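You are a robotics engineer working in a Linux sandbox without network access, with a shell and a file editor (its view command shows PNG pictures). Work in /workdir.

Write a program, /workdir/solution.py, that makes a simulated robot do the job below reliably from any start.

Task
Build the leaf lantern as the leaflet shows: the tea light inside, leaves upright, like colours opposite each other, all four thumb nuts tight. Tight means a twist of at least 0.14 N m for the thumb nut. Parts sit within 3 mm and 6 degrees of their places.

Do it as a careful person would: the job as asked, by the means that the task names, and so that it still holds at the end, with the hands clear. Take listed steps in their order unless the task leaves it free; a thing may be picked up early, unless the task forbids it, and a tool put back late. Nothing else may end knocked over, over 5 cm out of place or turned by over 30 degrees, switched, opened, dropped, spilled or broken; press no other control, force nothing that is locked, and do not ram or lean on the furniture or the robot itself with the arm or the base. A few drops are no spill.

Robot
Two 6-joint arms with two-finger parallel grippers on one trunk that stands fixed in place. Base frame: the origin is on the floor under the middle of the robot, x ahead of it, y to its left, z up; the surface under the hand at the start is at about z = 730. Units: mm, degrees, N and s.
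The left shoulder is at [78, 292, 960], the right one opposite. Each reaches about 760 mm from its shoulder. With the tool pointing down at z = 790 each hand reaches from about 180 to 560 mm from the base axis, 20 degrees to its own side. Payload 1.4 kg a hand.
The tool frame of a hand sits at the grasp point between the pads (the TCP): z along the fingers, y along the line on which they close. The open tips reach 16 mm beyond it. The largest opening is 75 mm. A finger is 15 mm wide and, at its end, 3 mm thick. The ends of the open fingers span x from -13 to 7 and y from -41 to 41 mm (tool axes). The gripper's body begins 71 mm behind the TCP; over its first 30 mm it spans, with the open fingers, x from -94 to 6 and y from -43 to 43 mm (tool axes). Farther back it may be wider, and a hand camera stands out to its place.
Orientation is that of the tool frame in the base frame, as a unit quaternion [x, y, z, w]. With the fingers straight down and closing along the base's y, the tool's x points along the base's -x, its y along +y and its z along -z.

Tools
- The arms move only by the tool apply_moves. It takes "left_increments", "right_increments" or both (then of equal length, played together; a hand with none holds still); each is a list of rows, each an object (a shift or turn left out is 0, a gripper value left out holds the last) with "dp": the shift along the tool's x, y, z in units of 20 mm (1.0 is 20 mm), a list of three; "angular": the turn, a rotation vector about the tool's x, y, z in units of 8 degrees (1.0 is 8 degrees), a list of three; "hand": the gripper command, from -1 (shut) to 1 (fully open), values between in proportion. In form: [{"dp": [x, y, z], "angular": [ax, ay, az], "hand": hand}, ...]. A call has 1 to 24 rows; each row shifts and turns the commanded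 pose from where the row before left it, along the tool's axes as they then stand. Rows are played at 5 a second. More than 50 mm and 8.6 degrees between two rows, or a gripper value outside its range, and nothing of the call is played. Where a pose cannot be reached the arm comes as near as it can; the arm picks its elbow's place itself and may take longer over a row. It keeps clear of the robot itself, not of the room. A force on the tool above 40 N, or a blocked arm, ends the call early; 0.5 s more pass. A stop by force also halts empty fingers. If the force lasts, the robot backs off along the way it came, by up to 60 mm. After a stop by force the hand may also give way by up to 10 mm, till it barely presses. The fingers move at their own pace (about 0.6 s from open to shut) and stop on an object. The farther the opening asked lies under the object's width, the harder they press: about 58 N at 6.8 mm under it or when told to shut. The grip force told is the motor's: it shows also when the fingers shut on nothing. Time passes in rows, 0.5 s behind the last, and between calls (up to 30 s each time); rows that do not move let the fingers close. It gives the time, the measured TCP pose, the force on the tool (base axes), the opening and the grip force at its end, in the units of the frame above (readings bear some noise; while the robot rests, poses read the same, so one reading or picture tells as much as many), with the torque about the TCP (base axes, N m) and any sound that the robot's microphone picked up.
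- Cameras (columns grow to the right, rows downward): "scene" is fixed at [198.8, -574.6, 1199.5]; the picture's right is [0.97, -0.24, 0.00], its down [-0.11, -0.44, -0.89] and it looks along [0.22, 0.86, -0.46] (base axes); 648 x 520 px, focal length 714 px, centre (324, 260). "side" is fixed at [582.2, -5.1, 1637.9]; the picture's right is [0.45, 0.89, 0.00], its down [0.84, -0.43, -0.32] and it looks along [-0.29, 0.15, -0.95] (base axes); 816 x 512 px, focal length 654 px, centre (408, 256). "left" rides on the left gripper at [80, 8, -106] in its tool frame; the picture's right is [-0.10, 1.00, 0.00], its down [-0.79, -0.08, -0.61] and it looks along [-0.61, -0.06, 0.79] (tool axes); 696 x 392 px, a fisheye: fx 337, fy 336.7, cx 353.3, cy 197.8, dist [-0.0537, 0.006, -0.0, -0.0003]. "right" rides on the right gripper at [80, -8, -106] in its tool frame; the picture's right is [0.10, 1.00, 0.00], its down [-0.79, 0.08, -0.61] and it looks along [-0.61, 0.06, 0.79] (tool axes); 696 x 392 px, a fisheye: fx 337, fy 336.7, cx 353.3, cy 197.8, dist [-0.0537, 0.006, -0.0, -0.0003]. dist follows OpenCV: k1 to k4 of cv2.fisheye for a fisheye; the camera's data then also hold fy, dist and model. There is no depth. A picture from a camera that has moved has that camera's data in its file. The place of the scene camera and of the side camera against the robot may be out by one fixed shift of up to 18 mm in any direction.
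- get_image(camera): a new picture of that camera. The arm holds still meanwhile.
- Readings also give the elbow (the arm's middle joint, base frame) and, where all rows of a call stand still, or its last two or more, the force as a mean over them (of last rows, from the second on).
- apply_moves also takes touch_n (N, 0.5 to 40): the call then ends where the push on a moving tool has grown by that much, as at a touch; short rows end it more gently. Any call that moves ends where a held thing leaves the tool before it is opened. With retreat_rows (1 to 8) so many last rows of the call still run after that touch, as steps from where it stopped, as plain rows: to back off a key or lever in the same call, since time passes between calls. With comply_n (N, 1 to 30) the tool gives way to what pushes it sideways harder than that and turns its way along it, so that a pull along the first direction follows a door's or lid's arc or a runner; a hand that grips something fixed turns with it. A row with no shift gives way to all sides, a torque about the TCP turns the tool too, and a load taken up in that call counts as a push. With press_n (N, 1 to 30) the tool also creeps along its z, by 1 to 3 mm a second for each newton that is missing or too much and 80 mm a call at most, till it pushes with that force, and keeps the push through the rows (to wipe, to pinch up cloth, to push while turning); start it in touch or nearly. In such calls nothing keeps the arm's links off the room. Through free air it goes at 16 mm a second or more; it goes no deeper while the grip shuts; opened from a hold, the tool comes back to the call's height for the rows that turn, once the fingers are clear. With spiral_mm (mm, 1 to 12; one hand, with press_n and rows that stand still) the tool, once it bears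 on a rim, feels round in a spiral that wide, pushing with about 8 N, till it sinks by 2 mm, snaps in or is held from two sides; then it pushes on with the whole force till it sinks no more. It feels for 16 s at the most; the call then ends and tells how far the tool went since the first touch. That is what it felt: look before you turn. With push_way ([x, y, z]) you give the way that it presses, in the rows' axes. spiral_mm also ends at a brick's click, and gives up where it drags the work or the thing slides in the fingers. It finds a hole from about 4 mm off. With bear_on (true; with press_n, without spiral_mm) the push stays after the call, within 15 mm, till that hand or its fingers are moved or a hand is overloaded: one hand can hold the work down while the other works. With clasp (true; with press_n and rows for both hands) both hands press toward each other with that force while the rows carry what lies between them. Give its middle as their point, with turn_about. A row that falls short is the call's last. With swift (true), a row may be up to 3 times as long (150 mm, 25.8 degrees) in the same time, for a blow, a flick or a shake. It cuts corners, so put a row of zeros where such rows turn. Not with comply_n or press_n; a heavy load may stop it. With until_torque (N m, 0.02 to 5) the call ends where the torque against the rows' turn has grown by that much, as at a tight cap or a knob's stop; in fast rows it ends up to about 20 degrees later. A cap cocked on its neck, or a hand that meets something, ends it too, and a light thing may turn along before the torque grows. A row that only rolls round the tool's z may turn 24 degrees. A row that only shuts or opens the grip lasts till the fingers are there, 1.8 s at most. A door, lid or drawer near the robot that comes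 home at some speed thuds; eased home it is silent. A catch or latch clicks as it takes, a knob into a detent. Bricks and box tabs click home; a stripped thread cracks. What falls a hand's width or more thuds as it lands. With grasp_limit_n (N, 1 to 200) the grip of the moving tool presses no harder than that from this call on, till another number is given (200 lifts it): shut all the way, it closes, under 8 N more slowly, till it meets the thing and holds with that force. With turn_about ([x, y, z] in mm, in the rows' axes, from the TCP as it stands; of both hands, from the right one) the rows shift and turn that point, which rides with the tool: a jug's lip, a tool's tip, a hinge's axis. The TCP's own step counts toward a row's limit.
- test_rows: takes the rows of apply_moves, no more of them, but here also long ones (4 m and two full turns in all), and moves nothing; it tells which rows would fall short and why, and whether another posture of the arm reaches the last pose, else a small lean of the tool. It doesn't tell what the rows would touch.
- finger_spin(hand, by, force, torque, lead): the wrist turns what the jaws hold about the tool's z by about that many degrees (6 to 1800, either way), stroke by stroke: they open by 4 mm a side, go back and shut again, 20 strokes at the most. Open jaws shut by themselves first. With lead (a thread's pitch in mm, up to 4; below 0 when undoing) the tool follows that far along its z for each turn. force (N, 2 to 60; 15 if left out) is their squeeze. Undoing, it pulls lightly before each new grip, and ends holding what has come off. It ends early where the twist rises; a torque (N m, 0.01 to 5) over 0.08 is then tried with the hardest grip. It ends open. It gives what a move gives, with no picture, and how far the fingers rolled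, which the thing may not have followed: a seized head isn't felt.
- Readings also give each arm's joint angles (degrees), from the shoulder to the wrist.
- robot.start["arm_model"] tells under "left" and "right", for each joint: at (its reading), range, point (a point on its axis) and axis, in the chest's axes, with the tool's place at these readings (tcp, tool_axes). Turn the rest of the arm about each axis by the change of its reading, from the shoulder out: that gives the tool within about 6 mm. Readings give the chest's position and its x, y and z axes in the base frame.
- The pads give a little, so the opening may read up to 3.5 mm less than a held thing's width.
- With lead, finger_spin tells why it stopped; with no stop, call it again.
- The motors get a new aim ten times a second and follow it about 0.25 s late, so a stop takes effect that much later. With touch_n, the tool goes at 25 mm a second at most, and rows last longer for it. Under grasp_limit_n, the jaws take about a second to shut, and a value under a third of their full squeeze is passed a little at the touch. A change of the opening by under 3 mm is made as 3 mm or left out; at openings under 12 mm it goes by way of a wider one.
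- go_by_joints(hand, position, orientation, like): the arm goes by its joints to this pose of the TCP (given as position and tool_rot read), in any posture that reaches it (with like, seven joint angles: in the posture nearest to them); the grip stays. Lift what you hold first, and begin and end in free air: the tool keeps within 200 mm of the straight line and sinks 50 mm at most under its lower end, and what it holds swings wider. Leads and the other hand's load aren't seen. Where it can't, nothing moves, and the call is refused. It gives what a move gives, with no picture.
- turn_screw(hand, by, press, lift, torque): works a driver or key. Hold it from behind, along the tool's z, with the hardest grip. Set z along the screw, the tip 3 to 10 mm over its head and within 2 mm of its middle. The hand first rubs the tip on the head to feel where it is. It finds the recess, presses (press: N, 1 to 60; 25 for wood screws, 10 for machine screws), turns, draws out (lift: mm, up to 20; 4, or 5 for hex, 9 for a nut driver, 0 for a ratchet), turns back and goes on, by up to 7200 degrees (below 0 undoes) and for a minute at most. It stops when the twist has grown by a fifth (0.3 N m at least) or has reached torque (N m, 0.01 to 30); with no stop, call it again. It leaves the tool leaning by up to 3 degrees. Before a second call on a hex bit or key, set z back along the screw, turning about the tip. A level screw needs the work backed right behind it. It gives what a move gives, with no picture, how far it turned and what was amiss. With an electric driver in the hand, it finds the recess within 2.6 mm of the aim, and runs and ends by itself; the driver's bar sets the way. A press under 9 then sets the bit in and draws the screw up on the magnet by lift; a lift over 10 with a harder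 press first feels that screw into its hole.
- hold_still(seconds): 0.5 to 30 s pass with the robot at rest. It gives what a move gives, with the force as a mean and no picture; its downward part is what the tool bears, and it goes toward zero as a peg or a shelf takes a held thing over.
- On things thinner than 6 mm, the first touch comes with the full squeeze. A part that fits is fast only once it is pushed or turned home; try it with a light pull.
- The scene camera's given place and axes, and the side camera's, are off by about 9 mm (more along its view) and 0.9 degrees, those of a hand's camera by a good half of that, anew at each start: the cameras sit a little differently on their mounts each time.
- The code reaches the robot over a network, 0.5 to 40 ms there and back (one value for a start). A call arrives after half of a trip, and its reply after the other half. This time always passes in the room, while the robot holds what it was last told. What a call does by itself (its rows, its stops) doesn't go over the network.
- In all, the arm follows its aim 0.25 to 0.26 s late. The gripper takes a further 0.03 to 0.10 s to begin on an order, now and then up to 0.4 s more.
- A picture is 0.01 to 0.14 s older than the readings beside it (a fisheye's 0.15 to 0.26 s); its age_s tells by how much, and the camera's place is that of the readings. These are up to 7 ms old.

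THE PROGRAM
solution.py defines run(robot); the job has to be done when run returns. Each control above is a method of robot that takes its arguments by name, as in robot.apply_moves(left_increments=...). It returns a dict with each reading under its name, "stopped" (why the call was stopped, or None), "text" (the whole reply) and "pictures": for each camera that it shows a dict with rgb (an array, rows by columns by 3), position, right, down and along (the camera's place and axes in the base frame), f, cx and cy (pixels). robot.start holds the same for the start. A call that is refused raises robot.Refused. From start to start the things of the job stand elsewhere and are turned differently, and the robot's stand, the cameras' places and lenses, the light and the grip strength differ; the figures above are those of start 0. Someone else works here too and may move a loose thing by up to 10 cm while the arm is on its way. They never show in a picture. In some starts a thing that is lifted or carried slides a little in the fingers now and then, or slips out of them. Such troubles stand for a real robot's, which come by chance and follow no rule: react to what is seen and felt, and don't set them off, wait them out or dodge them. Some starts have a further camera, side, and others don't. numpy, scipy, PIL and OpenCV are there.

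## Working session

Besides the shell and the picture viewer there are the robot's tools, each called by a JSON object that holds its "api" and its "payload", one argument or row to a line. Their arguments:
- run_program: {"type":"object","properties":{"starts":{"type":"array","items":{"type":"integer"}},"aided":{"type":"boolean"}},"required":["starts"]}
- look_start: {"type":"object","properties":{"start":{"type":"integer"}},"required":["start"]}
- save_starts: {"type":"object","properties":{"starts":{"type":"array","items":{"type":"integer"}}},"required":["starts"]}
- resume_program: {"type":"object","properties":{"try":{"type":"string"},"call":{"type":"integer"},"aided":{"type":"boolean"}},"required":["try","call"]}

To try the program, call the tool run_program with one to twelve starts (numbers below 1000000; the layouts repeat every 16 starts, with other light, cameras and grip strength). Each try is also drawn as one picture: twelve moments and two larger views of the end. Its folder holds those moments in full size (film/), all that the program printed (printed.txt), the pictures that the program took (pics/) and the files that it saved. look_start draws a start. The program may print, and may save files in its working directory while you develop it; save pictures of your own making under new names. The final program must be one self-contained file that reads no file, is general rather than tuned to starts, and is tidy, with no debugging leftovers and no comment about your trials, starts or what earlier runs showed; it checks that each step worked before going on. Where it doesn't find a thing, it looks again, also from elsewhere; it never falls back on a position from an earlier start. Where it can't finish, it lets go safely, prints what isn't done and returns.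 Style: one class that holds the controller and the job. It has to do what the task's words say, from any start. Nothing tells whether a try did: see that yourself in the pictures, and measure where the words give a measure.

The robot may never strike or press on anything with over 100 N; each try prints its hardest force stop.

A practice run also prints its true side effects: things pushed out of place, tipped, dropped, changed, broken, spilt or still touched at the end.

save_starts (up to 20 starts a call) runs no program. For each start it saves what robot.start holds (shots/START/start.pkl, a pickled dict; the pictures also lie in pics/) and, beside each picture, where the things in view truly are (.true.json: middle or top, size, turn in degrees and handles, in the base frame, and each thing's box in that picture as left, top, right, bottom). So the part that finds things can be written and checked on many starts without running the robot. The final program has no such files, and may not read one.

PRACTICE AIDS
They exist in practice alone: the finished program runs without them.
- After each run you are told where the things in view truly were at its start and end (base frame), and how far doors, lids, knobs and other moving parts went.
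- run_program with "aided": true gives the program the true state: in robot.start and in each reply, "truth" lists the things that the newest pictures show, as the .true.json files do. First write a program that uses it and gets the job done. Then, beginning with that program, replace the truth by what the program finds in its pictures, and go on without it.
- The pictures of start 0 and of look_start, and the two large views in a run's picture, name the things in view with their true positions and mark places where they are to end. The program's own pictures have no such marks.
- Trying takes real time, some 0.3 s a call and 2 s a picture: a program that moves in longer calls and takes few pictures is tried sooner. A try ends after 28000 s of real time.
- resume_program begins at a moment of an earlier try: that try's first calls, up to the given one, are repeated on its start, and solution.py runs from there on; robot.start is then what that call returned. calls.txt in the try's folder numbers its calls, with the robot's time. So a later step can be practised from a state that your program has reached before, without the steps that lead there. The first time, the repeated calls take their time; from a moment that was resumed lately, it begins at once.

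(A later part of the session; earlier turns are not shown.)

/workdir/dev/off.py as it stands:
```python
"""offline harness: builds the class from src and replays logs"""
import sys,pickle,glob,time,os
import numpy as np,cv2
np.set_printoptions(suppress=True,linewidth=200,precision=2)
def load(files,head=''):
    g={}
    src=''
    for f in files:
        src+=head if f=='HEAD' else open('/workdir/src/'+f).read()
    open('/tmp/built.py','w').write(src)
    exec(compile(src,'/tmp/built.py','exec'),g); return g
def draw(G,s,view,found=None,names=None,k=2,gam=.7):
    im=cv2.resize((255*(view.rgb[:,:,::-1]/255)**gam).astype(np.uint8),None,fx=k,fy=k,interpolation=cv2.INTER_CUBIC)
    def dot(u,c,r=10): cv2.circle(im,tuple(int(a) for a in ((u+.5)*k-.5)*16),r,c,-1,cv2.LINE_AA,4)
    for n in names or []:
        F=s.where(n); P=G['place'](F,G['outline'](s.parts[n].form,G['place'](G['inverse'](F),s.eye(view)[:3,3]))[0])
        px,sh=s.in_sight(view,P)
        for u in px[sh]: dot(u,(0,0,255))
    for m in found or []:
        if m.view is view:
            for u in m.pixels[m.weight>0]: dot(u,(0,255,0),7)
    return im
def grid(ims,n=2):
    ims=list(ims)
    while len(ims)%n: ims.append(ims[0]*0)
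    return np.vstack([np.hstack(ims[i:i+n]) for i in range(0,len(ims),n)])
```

```bash
cd /workdir; cat $(ls src/*.py | sort) | cmp - solution.py && echo "solution.py is the clean build"; python -m py_compile solution.py && echo compiles; grep -n "open(\|pickle\|truth" solution.py | head; ls runs | tail -3; ls runs | grep -c "start6[0-9][0-9]"; cp solution.py solution_040.py; rm -rf src_040; cp -r src src_040; df -h /workdir | tail -1
```

```text
solution.py is the clean build
compiles
039_start525
039_start526
039_start527
0
/dev/vda        252G   24G   58G  30% /
```

{"api": "run_program", "payload": {
  "starts": [608,609,611,612,613,614,616,617,618,619,620,622]
}}

```text
start 608: the program ran to its end; ended at 1839 s after 1507 calls; force stops 0; side effects: none; picture: runs/040_start608/film.png
truly, at the start (base frame, mm): battery tea light middle [293.0, -74.0, 755.0], turned 100.0 degrees; grooved post middle [300.0, 437.0, 789.0], turned -90.0 degrees; lantern pane middle [343.0, -113.0, 788.0], turned -90.0 degrees; grooved post middle [300.0, 382.0, 789.0], turned -90.0 degrees; lantern pane middle [433.0, -113.0, 788.0], turned -90.0 degrees; grooved post middle [300.0, 327.0, 789.0], turned -90.0 degrees; lantern pane middle [478.0, -113.0, 788.0], turned -90.0 degrees; grooved post middle [300.0, 272.0, 789.0], turned -90.0 degrees; lantern pane middle [388.0, -113.0, 788.0], turned -90.0 degrees; lantern roof middle [422.0, 301.0, 750.0], turned 138.0 degrees; lantern dome middle [190.0, 109.0, 757.0], turned 77.0 degrees; thumb nut middle [251.0, 66.0, 746.0], turned -65.0 degrees; thumb nut middle [290.0, 24.0, 746.0], turned 5.0 degrees; thumb nut middle [288.0, 148.0, 746.0], turned 158.0 degrees; thumb nut middle [293.0,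 106.0, 746.0], turned -101.0 degrees; lantern work board middle [350.0, 122.0, 745.0], turned -90.0 degrees
truly, at the end (base frame, mm): battery tea light middle [406.0, 122.0, 768.0], turned 17.0 degrees; grooved post middle [455.0, 72.0, 801.0], turned 91.0 degrees; lantern pane middle [455.0, 121.0, 800.0], turned -90.0 degrees; grooved post middle [356.0, 171.0, 801.0], turned 179.0 degrees; lantern pane middle [406.0, 71.0, 800.0], turned -180.0 degrees; grooved post middle [356.0, 71.0, 801.0], turned -179.0 degrees; lantern pane middle [356.0, 121.0, 800.0], turned -90.0 degrees; grooved post middle [456.0, 172.0, 801.0], turned -89.0 degrees; lantern pane middle [406.0, 171.0, 800.0], turned -180.0 degrees; lantern roof middle [406.0, 121.0, 862.0], turned 90.0 degrees; lantern dome middle [406.0, 121.0, 882.0], turned -4.0 degrees; thumb nut middle [356.0, 171.0, 863.0], turned -66.0 degrees; thumb nut middle [456.0, 72.0, 863.0], turned 101.0 degrees; thumb nut middle [456.0, 172.0, 863.0], turned 175.0 degrees; thumb nut middle [356.0, 71.0, 863.0], turned 83.0 degrees; leaf pane middle [346.0, 608.0, 739.0], turned 0.0 degrees
The lantern is built.

start 609: the program ran to its end; ended at 1848 s after 1541 calls; force stops 0; side effects: none; picture: runs/040_start609/film.png
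truly, at the start (base frame, mm): battery tea light middle [380.0, -340.0, 755.0], turned -19.0 degrees; grooved post middle [400.0, 287.0, 789.0], turned -90.0 degrees; lantern pane middle [443.0, -263.0, 788.0], turned -90.0 degrees; grooved post middle [400.0, 232.0, 789.0], turned -90.0 degrees; lantern pane middle [533.0, -263.0, 788.0], turned -90.0 degrees; grooved post middle [400.0, 177.0, 789.0], turned -90.0 degrees; lantern pane middle [578.0, -263.0, 788.0], turned -90.0 degrees; grooved post middle [400.0, 122.0, 789.0], turned -90.0 degrees; lantern pane middle [488.0, -263.0, 788.0], turned -90.0 degrees; lantern roof middle [512.0, 176.0, 749.0], turned -14.0 degrees; lantern dome middle [302.0, -321.0, 757.0], turned 83.0 degrees; thumb nut middle [341.0, 77.0, 746.0], turned -170.0 degrees; thumb nut middle [342.0, -53.0, 746.0], turned -168.0 degrees; thumb nut middle [403.0, 2.0, 746.0], turned -112.0 degrees; thumb nut middle [393.0, -56.0, 746.0], turned 22.0 degrees; lantern work board middle [450.0, -28.0, 745.0], turned -90.0 degrees
truly, at the end (base frame, mm): battery tea light middle [506.0, -26.0, 768.0], turned 19.0 degrees; grooved post middle [556.0, -77.0, 801.0], turned -180.0 degrees; lantern pane middle [556.0, -27.0, 800.0], turned -90.0 degrees; grooved post middle [556.0, 24.0, 801.0], turned 178.0 degrees; lantern pane middle [506.0, -77.0, 800.0], turned 180.0 degrees; grooved post middle [456.0, -76.0, 801.0], turned -180.0 degrees; lantern pane middle [456.0, -27.0, 800.0], turned -90.0 degrees; grooved post middle [456.0, 24.0, 801.0], turned 179.0 degrees; lantern pane middle [506.0, 24.0, 800.0], turned -180.0 degrees; lantern roof middle [507.0, -27.0, 862.0], turned -90.0 degrees; lantern dome middle [506.0, -27.0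, 882.0], turned 158.0 degrees; thumb nut middle [556.0, 23.0, 863.0], turned -141.0 degrees; thumb nut middle [456.0, -76.0, 863.0], turned 98.0 degrees; thumb nut middle [456.0, 24.0, 863.0], turned 156.0 degrees; thumb nut middle [556.0, -77.0, 863.0], turned -168.0 degrees; leaf pane middle [446.0, 458.0, 739.0], turned 0.0 degrees
The lantern is built.

start 611: the program ran to its end; ended at 1832 s after 1463 calls; force stops 0; side effects: none; picture: runs/040_start611/film.png
truly, at the start (base frame, mm): battery tea light middle [228.0, -44.0, 755.0], turned 154.0 degrees; grooved post middle [350.0, 337.0, 789.0], turned -90.0 degrees; lantern pane middle [393.0, -213.0, 788.0], turned -90.0 degrees; grooved post middle [350.0, 282.0, 789.0], turned -90.0 degrees; lantern pane middle [483.0, -213.0, 788.0], turned -90.0 degrees; grooved post middle [350.0, 227.0, 789.0], turned -90.0 degrees; lantern pane middle [528.0, -213.0, 788.0], turned -90.0 degrees; grooved post middle [350.0, 172.0, 789.0], turned -90.0 degrees; lantern pane middle [438.0, -213.0, 788.0], turned -90.0 degrees; lantern roof middle [534.0, 322.0, 749.0], turned -94.0 degrees; lantern dome middle [332.0, -302.0, 757.0], turned 10.0 degrees; thumb nut middle [329.0, 131.0, 746.0], turned 95.0 degrees; thumb nut middle [347.0, -85.0, 746.0], turned -145.0 degrees; thumb nut middle [295.0, -8.0, 746.0], turned -90.0 degrees; thumb nut middle [295.0, -63.0, 746.0], turned -90.0 degrees; lantern work board middle [400.0, 22.0, 745.0], turned -90.0 degrees
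truly, at the end (base frame, mm): battery tea light middle [456.0, 22.0, 768.0], turned 86.0 degrees; grooved post middle [504.0, -28.0, 801.0], turned -180.0 degrees; lantern pane middle [504.0, 22.0, 800.0], turned -90.0 degrees; grooved post middle [504.0, 72.0, 801.0], turned -90.0 degrees; lantern pane middle [455.0, -28.0, 800.0], turned -180.0 degrees; grooved post middle [405.0, -28.0, 801.0], turned -180.0 degrees; lantern pane middle [405.0, 22.0, 800.0], turned -90.0 degrees; grooved post middle [404.0, 72.0, 801.0], turned -180.0 degrees; lantern pane middle [454.0, 72.0, 800.0], turned -180.0 degrees; lantern roof middle [455.0, 22.0, 862.0], turned -180.0 degrees; lantern dome middle [455.0, 22.0, 882.0], turned 55.0 degrees; thumb nut middle [404.0, 72.0, 863.0], turned 84.0 degrees; thumb nut middle [505.0, -28.0, 863.0], turned 37.0 degrees; thumb nut middle [405.0, -28.0, 863.0], turned 81.0 degrees; thumb nut middle [504.0, 72.0, 863.0], turned -85.0 degrees; leaf pane middle [396.0, 508.0, 739.0], turned 0.0 degrees
The lantern is built.

start 612: the program ran to its end; ended at 1617 s after 869 calls; force stops 0; side effects: none; picture: runs/040_start612/film.png
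truly, at the start (base frame, mm): battery tea light middle [410.0, -379.0, 755.0], turned -89.0 degrees; grooved post middle [350.0, 287.0, 789.0], turned -90.0 degrees; lantern pane middle [393.0, -263.0, 788.0], turned -90.0 degrees; grooved post middle [350.0, 232.0, 789.0], turned -90.0 degrees; lantern pane middle [483.0, -263.0, 788.0], turned -90.0 degrees; grooved post middle [350.0, 177.0, 789.0], turned -90.0 degrees; lantern pane middle [528.0, -263.0, 788.0], turned -90.0 degrees; grooved post middle [350.0, 122.0, 789.0], turned -90.0 degrees; lantern pane middle [438.0, -263.0, 788.0], turned -90.0 degrees; lantern roof middle [498.0, 178.0, 749.0], turned -53.0 degrees; lantern dome middle [479.0, -161.0, 757.0], turned 86.0 degrees; thumb nut middle [358.0, -102.0, 747.0], turned -28.0 degrees; thumb nut middle [353.0, 43.0, 747.0], turned -167.0 degrees; thumb nut middle [336.0, -7.0, 746.0], turned 51.0 degrees; thumb nut middle [295.0, -113.0, 746.0], turned -90.0 degrees; lantern work board middle [400.0, -28.0, 745.0], turned -90.0 degrees
truly, at the end (base frame, mm): battery tea light middle [455.0, -29.0, 768.0], turned -40.0 degrees; grooved post middle [505.0, 22.0, 801.0], turned -91.0 degrees; lantern pane middle [395.0, -263.0, 788.0], turned -90.0 degrees; grooved post middle [405.0, -78.0, 801.0], turned -179.0 degrees; lantern pane middle [455.0, 22.0, 800.0], turned 180.0 degrees; grooved post middle [405.0, 22.0, 801.0], turned -179.0 degrees; lantern pane middle [505.0, -29.0, 800.0], turned -91.0 degrees; grooved post middle [505.0, -78.0, 801.0], turned -180.0 degrees; lantern pane middle [456.0, -78.0, 800.0], turned 179.0 degrees; lantern roof middle [498.0, 178.0, 749.0], turned -53.0 degrees; lantern dome middle [479.0,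 -161.0, 757.0], turned 86.0 degrees; thumb nut middle [358.0, -102.0, 747.0], turned -28.0 degrees; thumb nut middle [353.0, 43.0, 747.0], turned -167.0 degrees; thumb nut middle [336.0, -7.0, 746.0], turned 51.0 degrees; thumb nut middle [295.0, -113.0, 746.0], turned -90.0 degrees; leaf pane middle [396.0, 458.0, 739.0], turned 0.0 degrees
The lantern is not finished: the panes and all after that are not done, because the pane is nowhere to be seen.

start 613: the program ran to its end; ended at 1990 s after 1658 calls; force stops 0; side effects: none; picture: runs/040_start613/film.png
truly, at the start (base frame, mm): battery tea light middle [331.0, -211.0, 755.0], turned -70.0 degrees; grooved post middle [450.0, 337.0, 789.0], turned -90.0 degrees; lantern pane middle [493.0, -213.0, 788.0], turned -90.0 degrees; grooved post middle [450.0, 282.0, 789.0], turned -90.0 degrees; lantern pane middle [583.0, -213.0, 788.0], turned -90.0 degrees; grooved post middle [450.0, 227.0, 789.0], turned -90.0 degrees; lantern pane middle [628.0, -213.0, 788.0], turned -90.0 degrees; grooved post middle [450.0, 172.0, 789.0], turned -90.0 degrees; lantern pane middle [538.0, -213.0, 788.0], turned -90.0 degrees; lantern roof middle [607.0, 341.0, 749.0], turned 135.0 degrees; lantern dome middle [332.0, -73.0, 757.0], turned 172.0 degrees; thumb nut middle [469.0, 130.0, 746.0], turned -121.0 degrees; thumb nut middle [470.0, -74.0, 747.0], turned -29.0 degrees; thumb nut middle [396.0, 47.0, 746.0], turned 113.0 degrees; thumb nut middle [441.0, 76.0, 746.0], turned -83.0 degrees; lantern work board middle [500.0, 22.0, 745.0], turned -90.0 degrees
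truly, at the end (base frame, mm): battery tea light middle [557.0, 22.0, 768.0], turned -53.0 degrees; grooved post middle [607.0, 73.0, 801.0], turned -91.0 degrees; lantern pane middle [606.0, 23.0, 800.0], turned -90.0 degrees; grooved post middle [607.0, -27.0, 801.0], turned -90.0 degrees; lantern pane middle [557.0, -27.0, 800.0], turned 0.0 degrees; grooved post middle [507.0, -28.0, 801.0], turned -178.0 degrees; lantern pane middle [506.0, 22.0, 800.0], turned 90.0 degrees; grooved post middle [507.0, 72.0, 801.0], turned 180.0 degrees; lantern pane middle [557.0, 73.0, 800.0], turned -180.0 degrees; lantern roof middle [557.0, 22.0, 862.0], turned 90.0 degrees; lantern dome middle [557.0, 23.0, 882.0], turned 164.0 degrees; thumb nut middle [607.0, 73.0, 863.0], turned -11.0 degrees; thumb nut middle [507.0, -28.0, 863.0], turned -165.0 degrees; thumb nut middle [607.0, -27.0, 863.0], turned -67.0 degrees; thumb nut middle [507.0, 72.0, 863.0], turned -114.0 degrees; leaf pane middle [496.0, 508.0, 739.0], turned 0.0 degrees
The lantern is built.

start 614: the program ran to its end; ended at 1837 s after 1473 calls; force stops 0; side effects: none; picture: runs/040_start614/film.png
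truly, at the start (base frame, mm): battery tea light middle [191.0, 38.0, 755.0], turned -123.0 degrees; grooved post middle [300.0, 287.0, 789.0], turned -90.0 degrees; lantern pane middle [343.0, -263.0, 788.0], turned -90.0 degrees; grooved post middle [300.0, 232.0, 789.0], turned -90.0 degrees; lantern pane middle [433.0, -263.0, 788.0], turned -90.0 degrees; grooved post middle [300.0, 177.0, 789.0], turned -90.0 degrees; lantern pane middle [478.0, -263.0, 788.0], turned -90.0 degrees; grooved post middle [300.0, 122.0, 789.0], turned -90.0 degrees; lantern pane middle [388.0, -263.0, 788.0], turned -90.0 degrees; lantern roof middle [417.0, 218.0, 749.0], turned 92.0 degrees; lantern dome middle [249.0, -386.0, 757.0], turned -15.0 degrees; thumb nut middle [299.0, 58.0, 746.0], turned -121.0 degrees; thumb nut middle [284.0, -33.0, 746.0], turned 175.0 degrees; thumb nut middle [302.0, -87.0, 746.0], turned 162.0 degrees; thumb nut middle [245.0, -35.0, 746.0], turned -118.0 degrees; lantern work board middle [350.0, -28.0, 745.0], turned -90.0 degrees
truly, at the end (base frame, mm): battery tea light middle [404.0, -26.0, 768.0], turned -167.0 degrees; grooved post middle [355.0, 23.0, 801.0], turned -91.0 degrees; lantern pane middle [454.0, -27.0, 800.0], turned -90.0 degrees; grooved post middle [355.0, -78.0, 801.0], turned -89.0 degrees; lantern pane middle [405.0, -77.0, 800.0], turned 180.0 degrees; grooved post middle [455.0, 22.0, 801.0], turned -2.0 degrees; lantern pane middle [355.0, -27.0, 800.0], turned -90.0 degrees; grooved post middle [454.0, -77.0, 801.0], turned -180.0 degrees; lantern pane middle [406.0, 23.0, 800.0], turned -180.0 degrees; lantern roof middle [406.0, -28.0, 862.0], turned 90.0 degrees; lantern dome middle [406.0, -28.0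, 882.0], turned 89.0 degrees; thumb nut middle [455.0, 22.0, 863.0], turned 0.0 degrees; thumb nut middle [455.0, -78.0, 863.0], turned -72.0 degrees; thumb nut middle [355.0, -77.0, 863.0], turned -132.0 degrees; thumb nut middle [355.0, 23.0, 863.0], turned -95.0 degrees; leaf pane middle [346.0, 458.0, 739.0], turned 0.0 degrees
The lantern is built.

start 616: the program ran to its end; ended at 1803 s after 1486 calls; force stops 0; side effects: none; picture: runs/040_start616/film.png
truly, at the start (base frame, mm): battery tea light middle [438.0, -95.0, 755.0], turned -173.0 degrees; grooved post middle [400.0, 337.0, 789.0], turned -90.0 degrees; lantern pane middle [443.0, -213.0, 788.0], turned -90.0 degrees; grooved post middle [400.0, 282.0, 789.0], turned -90.0 degrees; lantern pane middle [533.0, -213.0, 788.0], turned -90.0 degrees; grooved post middle [400.0, 227.0, 789.0], turned -90.0 degrees; lantern pane middle [578.0, -213.0, 788.0], turned -90.0 degrees; grooved post middle [400.0, 172.0, 789.0], turned -90.0 degrees; lantern pane middle [488.0, -213.0, 788.0], turned -90.0 degrees; lantern roof middle [555.0, 251.0, 749.0], turned -112.0 degrees; lantern dome middle [399.0, -246.0, 757.0], turned 93.0 degrees; thumb nut middle [411.0, 33.0, 747.0], turned 124.0 degrees; thumb nut middle [388.0, 115.0, 746.0], turned 154.0 degrees; thumb nut middle [375.0, -39.0, 746.0], turned 6.0 degrees; thumb nut middle [345.0, 111.0, 746.0], turned -52.0 degrees; lantern work board middle [450.0, 22.0, 745.0], turned -90.0 degrees
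truly, at the end (base frame, mm): battery tea light middle [506.0, 22.0, 768.0], turned -155.0 degrees; grooved post middle [555.0, 72.0, 801.0], turned -90.0 degrees; lantern pane middle [555.0, 22.0, 800.0], turned -90.0 degrees; grooved post middle [555.0, -28.0, 801.0], turned -180.0 degrees; lantern pane middle [506.0, -27.0, 800.0], turned 180.0 degrees; grooved post middle [456.0, -28.0, 801.0], turned -179.0 degrees; lantern pane middle [455.0, 22.0, 800.0], turned -90.0 degrees; grooved post middle [456.0, 72.0, 801.0], turned 180.0 degrees; lantern pane middle [506.0, 72.0, 800.0], turned 180.0 degrees; lantern roof middle [506.0, 21.0, 862.0], turned -180.0 degrees; lantern dome middle [506.0, 21.0, 882.0], turned 121.0 degrees; thumb nut middle [556.0, 72.0, 863.0], turned -88.0 degrees; thumb nut middle [456.0, 72.0, 863.0], turned 81.0 degrees; thumb nut middle [556.0, -28.0, 863.0], turned -99.0 degrees; thumb nut middle [456.0, -28.0, 863.0], turned 97.0 degrees; leaf pane middle [446.0, 508.0, 739.0], turned 0.0 degrees
The lantern is built.

start 617: the program ran to its end; ended at 1911 s after 1551 calls; force stops 0; side effects: none; picture: runs/040_start617/film.png
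truly, at the start (base frame, mm): battery tea light middle [456.0, -70.0, 755.0], turned 114.0 degrees; grooved post middle [350.0, 387.0, 789.0], turned -90.0 degrees; lantern pane middle [393.0, -163.0, 788.0], turned -90.0 degrees; grooved post middle [350.0, 332.0, 789.0], turned -90.0 degrees; lantern pane middle [483.0, -163.0, 788.0], turned -90.0 degrees; grooved post middle [350.0, 277.0, 789.0], turned -90.0 degrees; lantern pane middle [528.0, -163.0, 788.0], turned -90.0 degrees; grooved post middle [350.0, 222.0, 789.0], turned -90.0 degrees; lantern pane middle [438.0, -163.0, 788.0], turned -90.0 degrees; lantern roof middle [498.0, 319.0, 749.0], turned 77.0 degrees; lantern dome middle [293.0, -167.0, 757.0], turned -25.0 degrees; thumb nut middle [324.0, 186.0, 746.0], turned -169.0 degrees; thumb nut middle [336.0, -13.0, 746.0], turned 148.0 degrees; thumb nut middle [374.0, 178.0, 746.0], turned 153.0 degrees; thumb nut middle [343.0, 76.0, 746.0], turned 82.0 degrees; lantern work board middle [400.0, 72.0, 745.0], turned -90.0 degrees
truly, at the end (base frame, mm): battery tea light middle [456.0, 72.0, 768.0], turned 175.0 degrees; grooved post middle [405.0, 123.0, 801.0], turned 179.0 degrees; lantern pane middle [506.0, 73.0, 800.0], turned -89.0 degrees; grooved post middle [405.0, 23.0, 801.0], turned -180.0 degrees; lantern pane middle [456.0, 23.0, 800.0], turned -179.0 degrees; grooved post middle [505.0, 123.0, 801.0], turned -90.0 degrees; lantern pane middle [405.0, 72.0, 800.0], turned -89.0 degrees; grooved post middle [505.0, 24.0, 801.0], turned 179.0 degrees; lantern pane middle [455.0, 122.0, 800.0], turned -180.0 degrees; lantern roof middle [456.0, 73.0, 862.0], turned 0.0 degrees; lantern dome middle [455.0, 73.0, 882.0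], turned -42.0 degrees; thumb nut middle [505.0, 123.0, 863.0], turned -158.0 degrees; thumb nut middle [405.0, 23.0, 863.0], turned -3.0 degrees; thumb nut middle [405.0, 123.0, 863.0], turned 94.0 degrees; thumb nut middle [505.0, 23.0, 863.0], turned -129.0 degrees; leaf pane middle [396.0, 558.0, 739.0], turned 0.0 degrees
The lantern is built.

start 618: the program ran to its end; ended at 2123 s after 1730 calls; force stops 0; side effects: none; picture: runs/040_start618/film.png
truly, at the start (base frame, mm): battery tea light middle [263.0, 159.0, 752.0], turned 131.0 degrees; grooved post middle [400.0, 437.0, 789.0], turned -90.0 degrees; lantern pane middle [443.0, -113.0, 788.0], turned -90.0 degrees; grooved post middle [400.0, 382.0, 789.0], turned -90.0 degrees; lantern pane middle [533.0, -113.0, 788.0], turned -90.0 degrees; grooved post middle [400.0, 327.0, 789.0], turned -90.0 degrees; lantern pane middle [578.0, -113.0, 788.0], turned -90.0 degrees; grooved post middle [400.0, 272.0, 789.0], turned -90.0 degrees; lantern pane middle [488.0, -113.0, 788.0], turned -90.0 degrees; lantern roof middle [553.0, 369.0, 749.0], turned -105.0 degrees; lantern dome middle [530.0, -219.0, 757.0], turned -69.0 degrees; thumb nut middle [411.0, 109.0, 747.0], turned -42.0 degrees; thumb nut middle [361.0, 175.0, 746.0], turned -80.0 degrees; thumb nut middle [345.0, 92.0, 746.0], turned -90.0 degrees; thumb nut middle [406.0, 38.0, 747.0], turned -46.0 degrees; leaf pane middle [446.0, 608.0, 739.0], turned 0.0 degrees
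truly, at the end (base frame, mm): battery tea light middle [507.0, 119.0, 768.0], turned -177.0 degrees; grooved post middle [457.0, 170.0, 801.0], turned 1.0 degrees; lantern pane middle [556.0, 119.0, 800.0], turned -90.0 degrees; grooved post middle [457.0, 70.0, 801.0], turned -89.0 degrees; lantern pane middle [507.0, 70.0, 800.0], turned 180.0 degrees; grooved post middle [556.0, 70.0, 801.0], turned -89.0 degrees; lantern pane middle [457.0, 121.0, 800.0], turned -90.0 degrees; grooved post middle [557.0, 170.0, 801.0], turned -90.0 degrees; lantern pane middle [507.0, 170.0, 800.0], turned -180.0 degrees; lantern roof middle [507.0, 120.0, 862.0], turned -90.0 degrees; lantern dome middle [507.0, 121.0, 882.0], turned -22.0 degrees; thumb nut middle [556.0, 170.0, 863.0], turned 162.0 degrees; thumb nut middle [456.0, 170.0, 863.0], turned -113.0 degrees; thumb nut middle [557.0, 70.0, 863.0], turned 153.0 degrees; thumb nut middle [457.0, 70.0, 863.0], turned 69.0 degrees; leaf pane middle [446.0, 608.0, 739.0], turned 0.0 degrees
The lantern is built.

start 619: the program ran to its end; ended at 1894 s after 1551 calls; force stops 0; side effects: none; picture: runs/040_start619/film.png
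truly, at the start (base frame, mm): battery tea light middle [338.0, -103.0, 755.0], turned -75.0 degrees; grooved post middle [450.0, 237.0, 789.0], turned -90.0 degrees; lantern pane middle [494.0, -313.0, 788.0], turned -90.0 degrees; grooved post middle [450.0, 182.0, 789.0], turned -90.0 degrees; lantern pane middle [584.0, -313.0, 788.0], turned -90.0 degrees; grooved post middle [450.0, 127.0, 789.0], turned -90.0 degrees; lantern pane middle [629.0, -313.0, 788.0], turned -90.0 degrees; grooved post middle [450.0, 72.0, 789.0], turned -90.0 degrees; lantern pane middle [539.0, -313.0, 788.0], turned -90.0 degrees; lantern roof middle [589.0, 133.0, 749.0], turned 79.0 degrees; lantern dome middle [368.0, -420.0, 757.0], turned 42.0 degrees; thumb nut middle [535.0, 22.0, 747.0], turned 38.0 degrees; thumb nut middle [446.0, -28.0, 746.0], turned 57.0 degrees; thumb nut middle [491.0, -189.0, 746.0], turned 121.0 degrees; thumb nut middle [437.0, -128.0, 746.0], turned -28.0 degrees; leaf pane middle [496.0, 408.0, 739.0], turned 0.0 degrees
truly, at the end (base frame, mm): battery tea light middle [555.0, -77.0, 768.0], turned -76.0 degrees; grooved post middle [605.0, -27.0, 801.0], turned -92.0 degrees; lantern pane middle [555.0, -27.0, 800.0], turned -179.0 degrees; grooved post middle [505.0, -127.0, 801.0], turned -178.0 degrees; lantern pane middle [505.0, -77.0, 800.0], turned 90.0 degrees; grooved post middle [505.0, -28.0, 801.0], turned -91.0 degrees; lantern pane middle [555.0, -127.0, 800.0], turned 0.0 degrees; grooved post middle [605.0, -127.0, 801.0], turned -90.0 degrees; lantern pane middle [605.0, -77.0, 800.0], turned 90.0 degrees; lantern roof middle [556.0, -78.0, 862.0], turned 90.0 degrees; lantern dome middle [556.0, -78.0, 882.0],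 turned 87.0 degrees; thumb nut middle [505.0, -27.0, 863.0], turned -55.0 degrees; thumb nut middle [505.0, -127.0, 863.0], turned -136.0 degrees; thumb nut middle [605.0, -127.0, 863.0], turned -37.0 degrees; thumb nut middle [605.0, -27.0, 863.0], turned 67.0 degrees; leaf pane middle [496.0, 408.0, 739.0], turned 0.0 degrees
The lantern is built.

start 620: the program ran to its end; ended at 1936 s after 1635 calls; force stops 0; side effects: none; picture: runs/040_start620/film.png
truly, at the start (base frame, mm): battery tea light middle [315.0, -1.0, 752.0], turned -65.0 degrees; grooved post middle [450.0, 287.0, 789.0], turned -90.0 degrees; lantern pane middle [494.0, -263.0, 788.0], turned -90.0 degrees; grooved post middle [450.0, 232.0, 789.0], turned -90.0 degrees; lantern pane middle [584.0, -263.0, 788.0], turned -90.0 degrees; grooved post middle [450.0, 177.0, 789.0], turned -90.0 degrees; lantern pane middle [629.0, -263.0, 788.0], turned -90.0 degrees; grooved post middle [450.0, 122.0, 789.0], turned -90.0 degrees; lantern pane middle [539.0, -263.0, 788.0], turned -90.0 degrees; lantern roof middle [633.0, 274.0, 749.0], turned 92.0 degrees; lantern dome middle [370.0, -250.0, 757.0], turned 64.0 degrees; thumb nut middle [397.0, -30.0, 746.0], turned -91.0 degrees; thumb nut middle [437.0, 9.0, 746.0], turned -136.0 degrees; thumb nut middle [455.0, 52.0, 747.0], turned -15.0 degrees; thumb nut middle [470.0, -133.0, 746.0], turned 7.0 degrees; leaf pane middle [496.0, 458.0, 739.0], turned 0.0 degrees
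truly, at the end (base frame, mm): battery tea light middle [555.0, -27.0, 768.0], turned -81.0 degrees; grooved post middle [605.0, -77.0, 801.0], turned -90.0 degrees; lantern pane middle [604.0, -27.0, 800.0], turned -90.0 degrees; grooved post middle [605.0, 23.0, 801.0], turned -91.0 degrees; lantern pane middle [555.0, -77.0, 800.0], turned -180.0 degrees; grooved post middle [505.0, -78.0, 801.0], turned 180.0 degrees; lantern pane middle [505.0, -27.0, 800.0], turned -90.0 degrees; grooved post middle [505.0, 23.0, 801.0], turned -90.0 degrees; lantern pane middle [554.0, 23.0, 800.0], turned 180.0 degrees; lantern roof middle [556.0, -28.0, 862.0], turned 90.0 degrees; lantern dome middle [556.0, -27.0, 882.0], turned 80.0 degrees; thumb nut middle [605.0, 23.0, 863.0], turned -24.0 degrees; thumb nut middle [505.0, -77.0, 863.0], turned 18.0 degrees; thumb nut middle [505.0, 23.0, 863.0], turned 45.0 degrees; thumb nut middle [605.0, -77.0, 863.0], turned -95.0 degrees; leaf pane middle [496.0, 458.0, 739.0], turned 0.0 degrees
The lantern is built.

start 622: the program ran to its end; ended at 1908 s after 1540 calls; force stops 0; side effects: none; picture: runs/040_start622/film.png
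truly, at the start (base frame, mm): battery tea light middle [232.0, 106.0, 755.0], turned 138.0 degrees; grooved post middle [300.0, 337.0, 789.0], turned -90.0 degrees; lantern pane middle [343.0, -213.0, 788.0], turned -90.0 degrees; grooved post middle [300.0, 282.0, 789.0], turned -90.0 degrees; lantern pane middle [433.0, -213.0, 788.0], turned -90.0 degrees; grooved post middle [300.0, 227.0, 789.0], turned -90.0 degrees; lantern pane middle [478.0, -213.0, 788.0], turned -90.0 degrees; grooved post middle [300.0, 172.0, 789.0], turned -90.0 degrees; lantern pane middle [388.0, -213.0, 788.0], turned -90.0 degrees; lantern roof middle [422.0, 292.0, 749.0], turned -51.0 degrees; lantern dome middle [222.0, -264.0, 757.0], turned -161.0 degrees; thumb nut middle [298.0, 113.0, 746.0], turned -153.0 degrees; thumb nut middle [301.0, 30.0, 746.0], turned 122.0 degrees; thumb nut middle [245.0, -8.0, 746.0], turned -90.0 degrees; thumb nut middle [295.0, -86.0, 746.0], turned -167.0 degrees; lantern work board middle [350.0, 22.0, 745.0], turned -90.0 degrees
truly, at the end (base frame, mm): battery tea light middle [407.0, 23.0, 768.0], turned -164.0 degrees; grooved post middle [357.0, -28.0, 801.0], turned -179.0 degrees; grooved post middle [456.0, 72.0, 801.0], turned 180.0 degrees; lantern pane middle [407.0, -28.0, 800.0], turned 180.0 degrees; grooved post middle [356.0, 71.0, 801.0], turned 180.0 degrees; lantern pane middle [356.0, 22.0, 800.0], turned -90.0 degrees; grooved post middle [457.0, -28.0, 801.0], turned -180.0 degrees; lantern pane middle [406.0, 72.0, 800.0], turned -180.0 degrees; lantern roof middle [407.0, 21.0, 862.0], turned -90.0 degrees; lantern dome middle [407.0, 21.0, 882.0], turned 155.0 degrees; thumb nut middle [356.0, 71.0, 863.0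], turned 83.0 degrees; thumb nut middle [356.0, -29.0, 863.0], turned -52.0 degrees; thumb nut middle [456.0, 72.0, 863.0], turned 37.0 degrees; thumb nut middle [456.0, -28.0, 863.0], turned -30.0 degrees; leaf pane middle [346.0, 508.0, 739.0], turned 0.0 degrees; leaf pane middle [452.0, 496.0, 739.0], turned 144.0 degrees
The lantern is built.
```

```bash
cd /workdir; cd runs/040_start612; ls . film | head -40; ls pics | wc -l; sed -n '1,3p' calls.txt; grep -n "" calls.txt | sed -n 500,700p | cut -c1-170 | head -220
```

```text
.:
calls.txt
film
film.png
pics
printed.txt
solution.py

film:
00_0s.png
01_61s.png
02_130s.png
03_186s.png
04_261s.png
05_359s.png
06_510s.png
07_747s.png
08_1050s.png
09_1237s.png
10_1454s.png
11_1617s.png
870
1 2.6 s apply_moves
2 3.9 s apply_moves
3 5.8 s apply_moves
500:500 562.5 s apply_moves
501:501 562.5 s get_image
502:502 564.8 s apply_moves
503:503 564.8 s get_image
504:504 584.2 s apply_moves
505:505 584.3 s get_image
506:506 587.8 s apply_moves
507:507 587.8 s get_image
508:508 590.0 s apply_moves
509:509 590.1 s get_image
510:510 595.0 s apply_moves
511:511 595.0 s get_image
512:512 618.7 s apply_moves
513:513 618.7 s get_image
514:514 620.3 s apply_moves
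515:515 620.4 s get_image
516:516 624.0 s apply_moves
517:517 624.1 s get_image
518:518 629.5 s apply_moves
519:519 633.5 s apply_moves
520:520 633.5 s get_image
521:521 638.3 s apply_moves
522:522 638.3 s get_image
523:523 645.1 s apply_moves
524:524 645.1 s get_image
525:525 646.8 s apply_moves
526:526 646.8 s get_image
527:527 649.0 s apply_moves
528:528 649.1 s get_image
529:529 650.7 s apply_moves
530:530 650.8 s get_image
531:531 658.1 s apply_moves
532:532 658.1 s get_image
533:533 661.8 s apply_moves
534:534 661.8 s get_image
535:535 664.1 s apply_moves
536:536 664.1 s get_image
537:537 666.4 s apply_moves
538:538 666.4 s get_image
539:539 676.2 s apply_moves
540:540 676.2 s get_image
541:541 679.7 s apply_moves
542:542 679.7 s get_image
543:543 682.0 s apply_moves
544:544 682.0 s get_image
545:545 686.9 s apply_moves
546:546 686.9 s get_image
547:547 699.1 s apply_moves
548:548 699.1 s get_image
549:549 701.1 s apply_moves
550:550 701.2 s get_image
551:551 703.4 s apply_moves
552:552 703.5 s get_image
553:553 705.1 s apply_moves
554:554 705.1 s get_image
555:555 720.0 s apply_moves
556:556 720.0 s get_image
557:557 723.7 s apply_moves
558:558 723.7 s get_image
559:559 725.9 s apply_moves
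560:560 726.0 s get_image
561:561 728.2 s apply_moves
562:562 728.2 s get_image
563:563 746.7 s apply_moves
564:564 746.7 s get_image
565:565 750.2 s apply_moves
566:566 750.2 s get_image
567:567 752.5 s apply_moves
568:568 752.5 s get_image
569:569 757.4 s apply_moves
570:570 757.4 s get_image
571:571 778.1 s apply_moves
572:572 778.1 s get_image
573:573 780.0 s apply_moves
574:574 780.0 s get_image
575:575 783.6 s apply_moves
576:576 783.6 s get_image
577:577 789.1 s apply_moves
578:578 793.0 s apply_moves
579:579 793.0 s get_image
580:580 797.9 s apply_moves
581:581 798.0 s get_image
582:582 804.4 s apply_moves
583:583 804.5 s get_image
584:584 806.1 s apply_moves
585:585 806.1 s get_image
586:586 808.4 s apply_moves
587:587 808.5 s get_image
588:588 810.1 s apply_moves
589:589 810.1 s get_image
590:590 817.8 s apply_moves
591:591 817.8 s get_image
592:592 821.5 s apply_moves
593:593 821.5 s get_image
594:594 823.8 s apply_moves
595:595 823.8 s get_image
596:596 826.1 s apply_moves
597:597 826.1 s get_image
598:598 835.5 s apply_moves
599:599 835.5 s get_image
600:600 839.0 s apply_moves
601:601 839.0 s get_image
602:602 841.2 s apply_moves
603:603 841.2 s get_image
604:604 846.1 s apply_moves
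605:605 846.1 s get_image
606:606 859.4 s apply_moves
607:607 859.4 s get_image
608:608 861.4 s apply_moves
609:609 861.5 s get_image
610:610 863.7 s apply_moves
611:611 863.7 s get_image
612:612 865.4 s apply_moves
613:613 865.4 s get_image
614:614 880.8 s apply_moves
615:615 880.8 s get_image
616:616 884.5 s apply_moves
617:617 884.5 s get_image
618:618 886.7 s apply_moves
619:619 886.8 s get_image
620:620 889.0 s apply_moves
621:621 889.0 s get_image
622:622 906.6 s apply_moves
623:623 906.6 s get_image
624:624 910.1 s apply_moves
625:625 910.1 s get_image
626:626 912.4 s apply_moves
627:627 912.4 s get_image
628:628 917.3 s apply_moves
629:629 917.3 s get_image
630:630 938.9 s apply_moves
631:631 938.9 s get_image
632:632 940.5 s apply_moves
633:633 940.5 s get_image
634:634 944.2 s apply_moves
635:635 944.2 s get_image
636:636 949.7 s apply_moves
637:637 953.6 s apply_moves
638:638 953.6 s get_image
639:639 958.5 s apply_moves
640:640 958.5 s get_image
641:641 964.9 s apply_moves
642:642 964.9 s get_image
643:643 966.5 s apply_moves
644:644 966.6 s get_image
645:645 969.0 s apply_moves
646:646 969.0 s get_image
647:647 970.7 s apply_moves
648:648 970.7 s get_image
649:649 978.1 s apply_moves
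650:650 978.1 s get_image
651:651 981.8 s apply_moves
652:652 981.8 s get_image
653:653 984.1 s apply_moves
654:654 984.1 s get_image
655:655 986.4 s apply_moves
656:656 986.4 s get_image
657:657 996.2 s apply_moves
658:658 996.2 s get_image
659:659 999.7 s apply_moves
660:660 999.7 s get_image
661:661 1002.0 s apply_moves
662:662 1002.0 s get_image
663:663 1006.9 s apply_moves
664:664 1006.9 s get_image
665:665 1019.7 s apply_moves
666:666 1019.7 s get_image
667:667 1021.8 s apply_moves
668:668 1021.8 s get_image
669:669 1024.1 s apply_moves
670:670 1024.1 s get_image
671:671 1025.8 s apply_moves
672:672 1025.8 s get_image
673:673 1041.6 s apply_moves
674:674 1041.6 s get_image
675:675 1045.3 s apply_moves
676:676 1045.3 s get_image
677:677 1047.6 s apply_moves
678:678 1047.6 s get_image
679:679 1049.9 s apply_moves
680:680 1049.9 s get_image
681:681 1069.3 s apply_moves
682:682 1069.3 s get_image
683:683 1072.8 s apply_moves
684:684 1072.8 s get_image
685:685 1075.1 s apply_moves
686:686 1075.1 s get_image
687:687 1080.0 s apply_moves
688:688 1080.0 s get_image
689:689 1103.7 s apply_moves
690:690 1103.7 s get_image
691:691 1105.6 s apply_moves
692:692 1105.6 s get_image
693:693 1109.3 s apply_moves
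694:694 1109.3 s get_image
695:695 1114.8 s apply_moves
696:696 1118.7 s apply_moves
697:697 1118.7 s get_image
698:698 1123.6 s apply_moves
699:699 1123.6 s get_image
700:700 1130.6 s apply_moves
```

View /workdir/runs/040_start612/film.png

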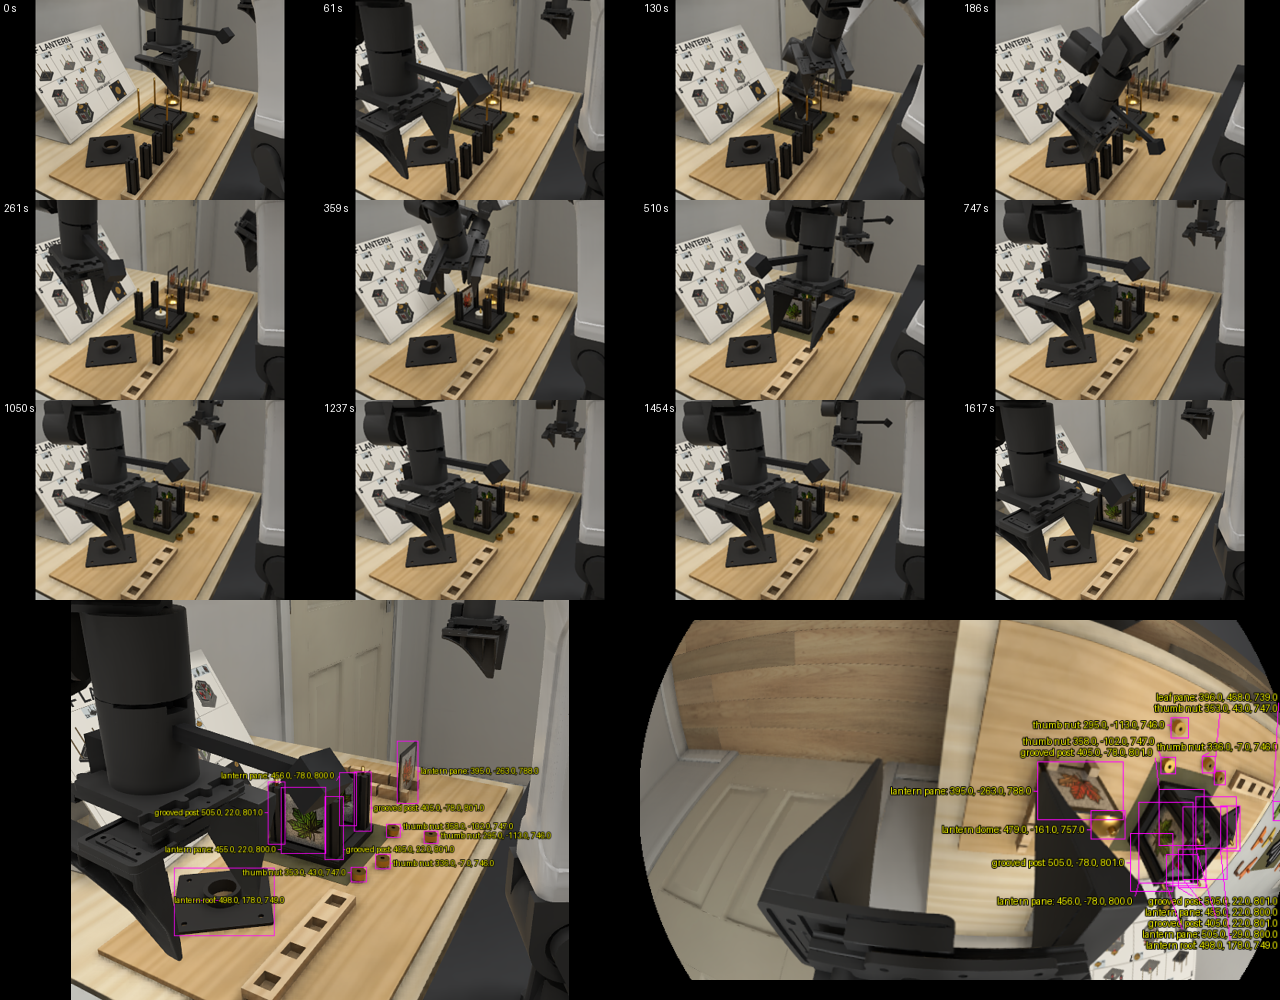

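```bash
cd /workdir/runs/040_start612; sed -n 440,503p calls.txt | tr '\n' ';'; echo; ls pics | sed -n 440,500p | tr '\n' ' '; cat ../../dev/mont.py; cat ../../dev/rp.py | head -60
```

```text
440 434.1 s apply_moves;441 435.2 s apply_moves;442 435.2 s get_image;443 435.3 s get_image;444 437.8 s apply_moves;445 442.3 s apply_moves;446 442.4 s get_image;447 443.4 s apply_moves;448 443.4 s get_image;449 444.7 s apply_moves;450 444.7 s get_image;451 445.7 s apply_moves;452 445.7 s get_image;453 447.3 s apply_moves;454 448.4 s apply_moves;455 452.2 s apply_moves;456 452.2 s get_image;457 455.9 s apply_moves;458 455.9 s get_image;459 461.4 s apply_moves;460 465.3 s apply_moves;461 465.3 s get_image;462 470.2 s apply_moves;463 470.2 s get_image;464 476.7 s apply_moves;465 476.7 s get_image;466 479.4 s apply_moves;467 479.4 s get_image;468 481.7 s apply_moves;469 481.7 s get_image;470 483.4 s apply_moves;471 483.4 s get_image;472 491.1 s apply_moves;473 491.1 s get_image;474 494.8 s apply_moves;475 494.8 s get_image;476 497.1 s apply_moves;477 497.1 s get_image;478 499.4 s apply_moves;479 499.4 s get_image;480 509.7 s apply_moves;481 509.7 s get_image;482 513.2 s apply_moves;483 513.2 s get_image;484 515.5 s apply_moves;485 515.5 s get_image;486 520.4 s apply_moves;487 520.4 s get_image;488 534.0 s apply_moves;489 534.0 s get_image;490 536.1 s apply_moves;491 536.1 s get_image;492 538.4 s apply_moves;493 538.4 s get_image;494 540.0 s apply_moves;495 540.1 s get_image;496 556.5 s apply_moves;497 556.5 s get_image;498 560.2 s apply_moves;499 560.2 s get_image;500 562.5 s apply_moves;501 562.5 s get_image;502 564.8 s apply_moves;503 564.8 s get_image;
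463_left.png 465_right.json 465_right.png 466_left.json 466_left.png 468_right.json 468_right.png 469_left.json 469_left.png 471_right.json 471_right.png 472_left.json 472_left.png 475_right.json 475_right.png 476_left.json 476_left.png 479_right.json 479_right.png 481_right.json 481_right.png 483_right.json 483_right.png 485_right.json 485_right.png 490_right.json 490_right.png 492_right.json 492_right.png 495_right.json 495_right.png 497_right.json 497_right.png 500_right.json 500_right.png 502_left.json 502_left.png 504_left.json 504_left.png 506_left.json 506_left.png 508_left.json 508_left.png 510_left.json 510_left.png 512_left.json 512_left.png 514_left.json 514_left.png 517_left.json 517_left.png 519_left.json 519_left.png 521_left.json 521_left.png 523_left.json 523_left.png 525_left.json 525_left.png 527_right.json 527_right.png import sys,pickle,cv2,numpy as np
L=pickle.load(open(sys.argv[1]+'/log.pkl','rb'))['log']
ids=[int(a) for a in sys.argv[3:]]
ims=[]
for i in ids:
    im=L[i]['pic']['rgb'][:,:,::-1].copy()
    im=cv2.resize(im,(696,392))
    cv2.putText(im,str(i),(5,25),0,1,(0,0,255),2); ims.append(im)
while len(ims)%2: ims.append(ims[0]*0)
cv2.imwrite(sys.argv[2],np.vstack([np.hstack(ims[i:i+2]) for i in range(0,len(ims),2)]))
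"""replay looks: rp.py RUN OUT n[,zoom[,name]] ..."""
from off import *
import types
def build():
    src=''.join(open(f).read() for f in sorted(glob.glob('/workdir/src/[a-y]*.py')))+open('/workdir/dev/devmix.py').read()
    open('/tmp/built.py','w').write(src); g={'__name__':'off'}; exec(compile(src,'/tmp/built.py','exec'),g); return g
G=build(); globals().update({k:v for k,v in G.items() if k[0]!='_' and k not in('log',)})
def rundir(run): return f'/workdir/runs/{run}' if os.path.isdir(f'/workdir/runs/{run}') else sorted(glob.glob(f'/workdir/runs/{run}*'))[-1]
def entries(run):
    f=open(rundir(run)+'/states.pkl','rb')
    while True:
        try: yield pickle.load(f)
        except (EOFError,pickle.UnpicklingError): return
def picfile(run,n):
    R=rundir(run); calls=[int(l.split()[0]) for l in open(R+'/calls.txt') if 'get_image' in l]
    pics=sorted([f for f in glob.glob(R+'/pics/*.png') if not os.path.basename(f).startswith('000_')],key=lambda f:int(os.path.basename(f).split('_')[0]))
    return dict(zip(calls[::-1],pics[::-1]))[n]
def revive(run,d):
    s=Dev.__new__(Dev); s.restore(d['state']); views=[]
    for h,n,lens,*x in d.get('views',[]):
        v=s.develop(h,dict(lens,rgb=cv2.imread(picfile(run,n))[:,:,::-1])); v.n=n; views.append(v)
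        if not h: v.eye=x[0]; v.inside=np.unpackbits(x[1])[:v.inside.size].reshape(v.inside.shape)>0
    return s,views
def crop(s,v,found,names,k,centre=None,size=(700,440),gam=.6):
    im=draw(G,s,v,found,names,k,gam)
    if centre is None: return im
    u=(project(v.lens,place(inverse(s.eye(v)),centre))+.5)*k
    return cv2.getRectSubPix(im,size,(float(u[0]),float(u[1])))
if __name__=='__main__':
    run=sys.argv[1]; ims=[]; E={}
    for d in entries(run):
        for v in d.get('views',[]):
            if v[0]: E[v[1]]=d
    for a in sys.argv[3:]:
        a=a.split(','); n=min(k for k in E if k>=int(a[0])); d=E[n]; s,views=revive(run,d)
        f=s.study(views,d['names'],d['reaches'],d['slack']); v=[v for v in views if v.n==n][0]
        k=float(a[1]) if len(a)>1 else 1
        c=place(s.where(a[2]),[0,0,float(a[3]) if len(a)>3 else 10]) if len(a)>2 else None
        im=crop(s,v,f if k>1.5 else None,[] if len(a)>4 else ['board']+d['names'],k,c)
        if c is None: im=cv2.resize(im,(700,440)) if k==1 else im
        cv2.putText(im,str(n),(5,25),0,.8,(0,0,255),2); ims.append(im)
    cv2.imwrite(sys.argv[2],grid(ims,2 if ims[0].shape[1]<800 else 1))
```

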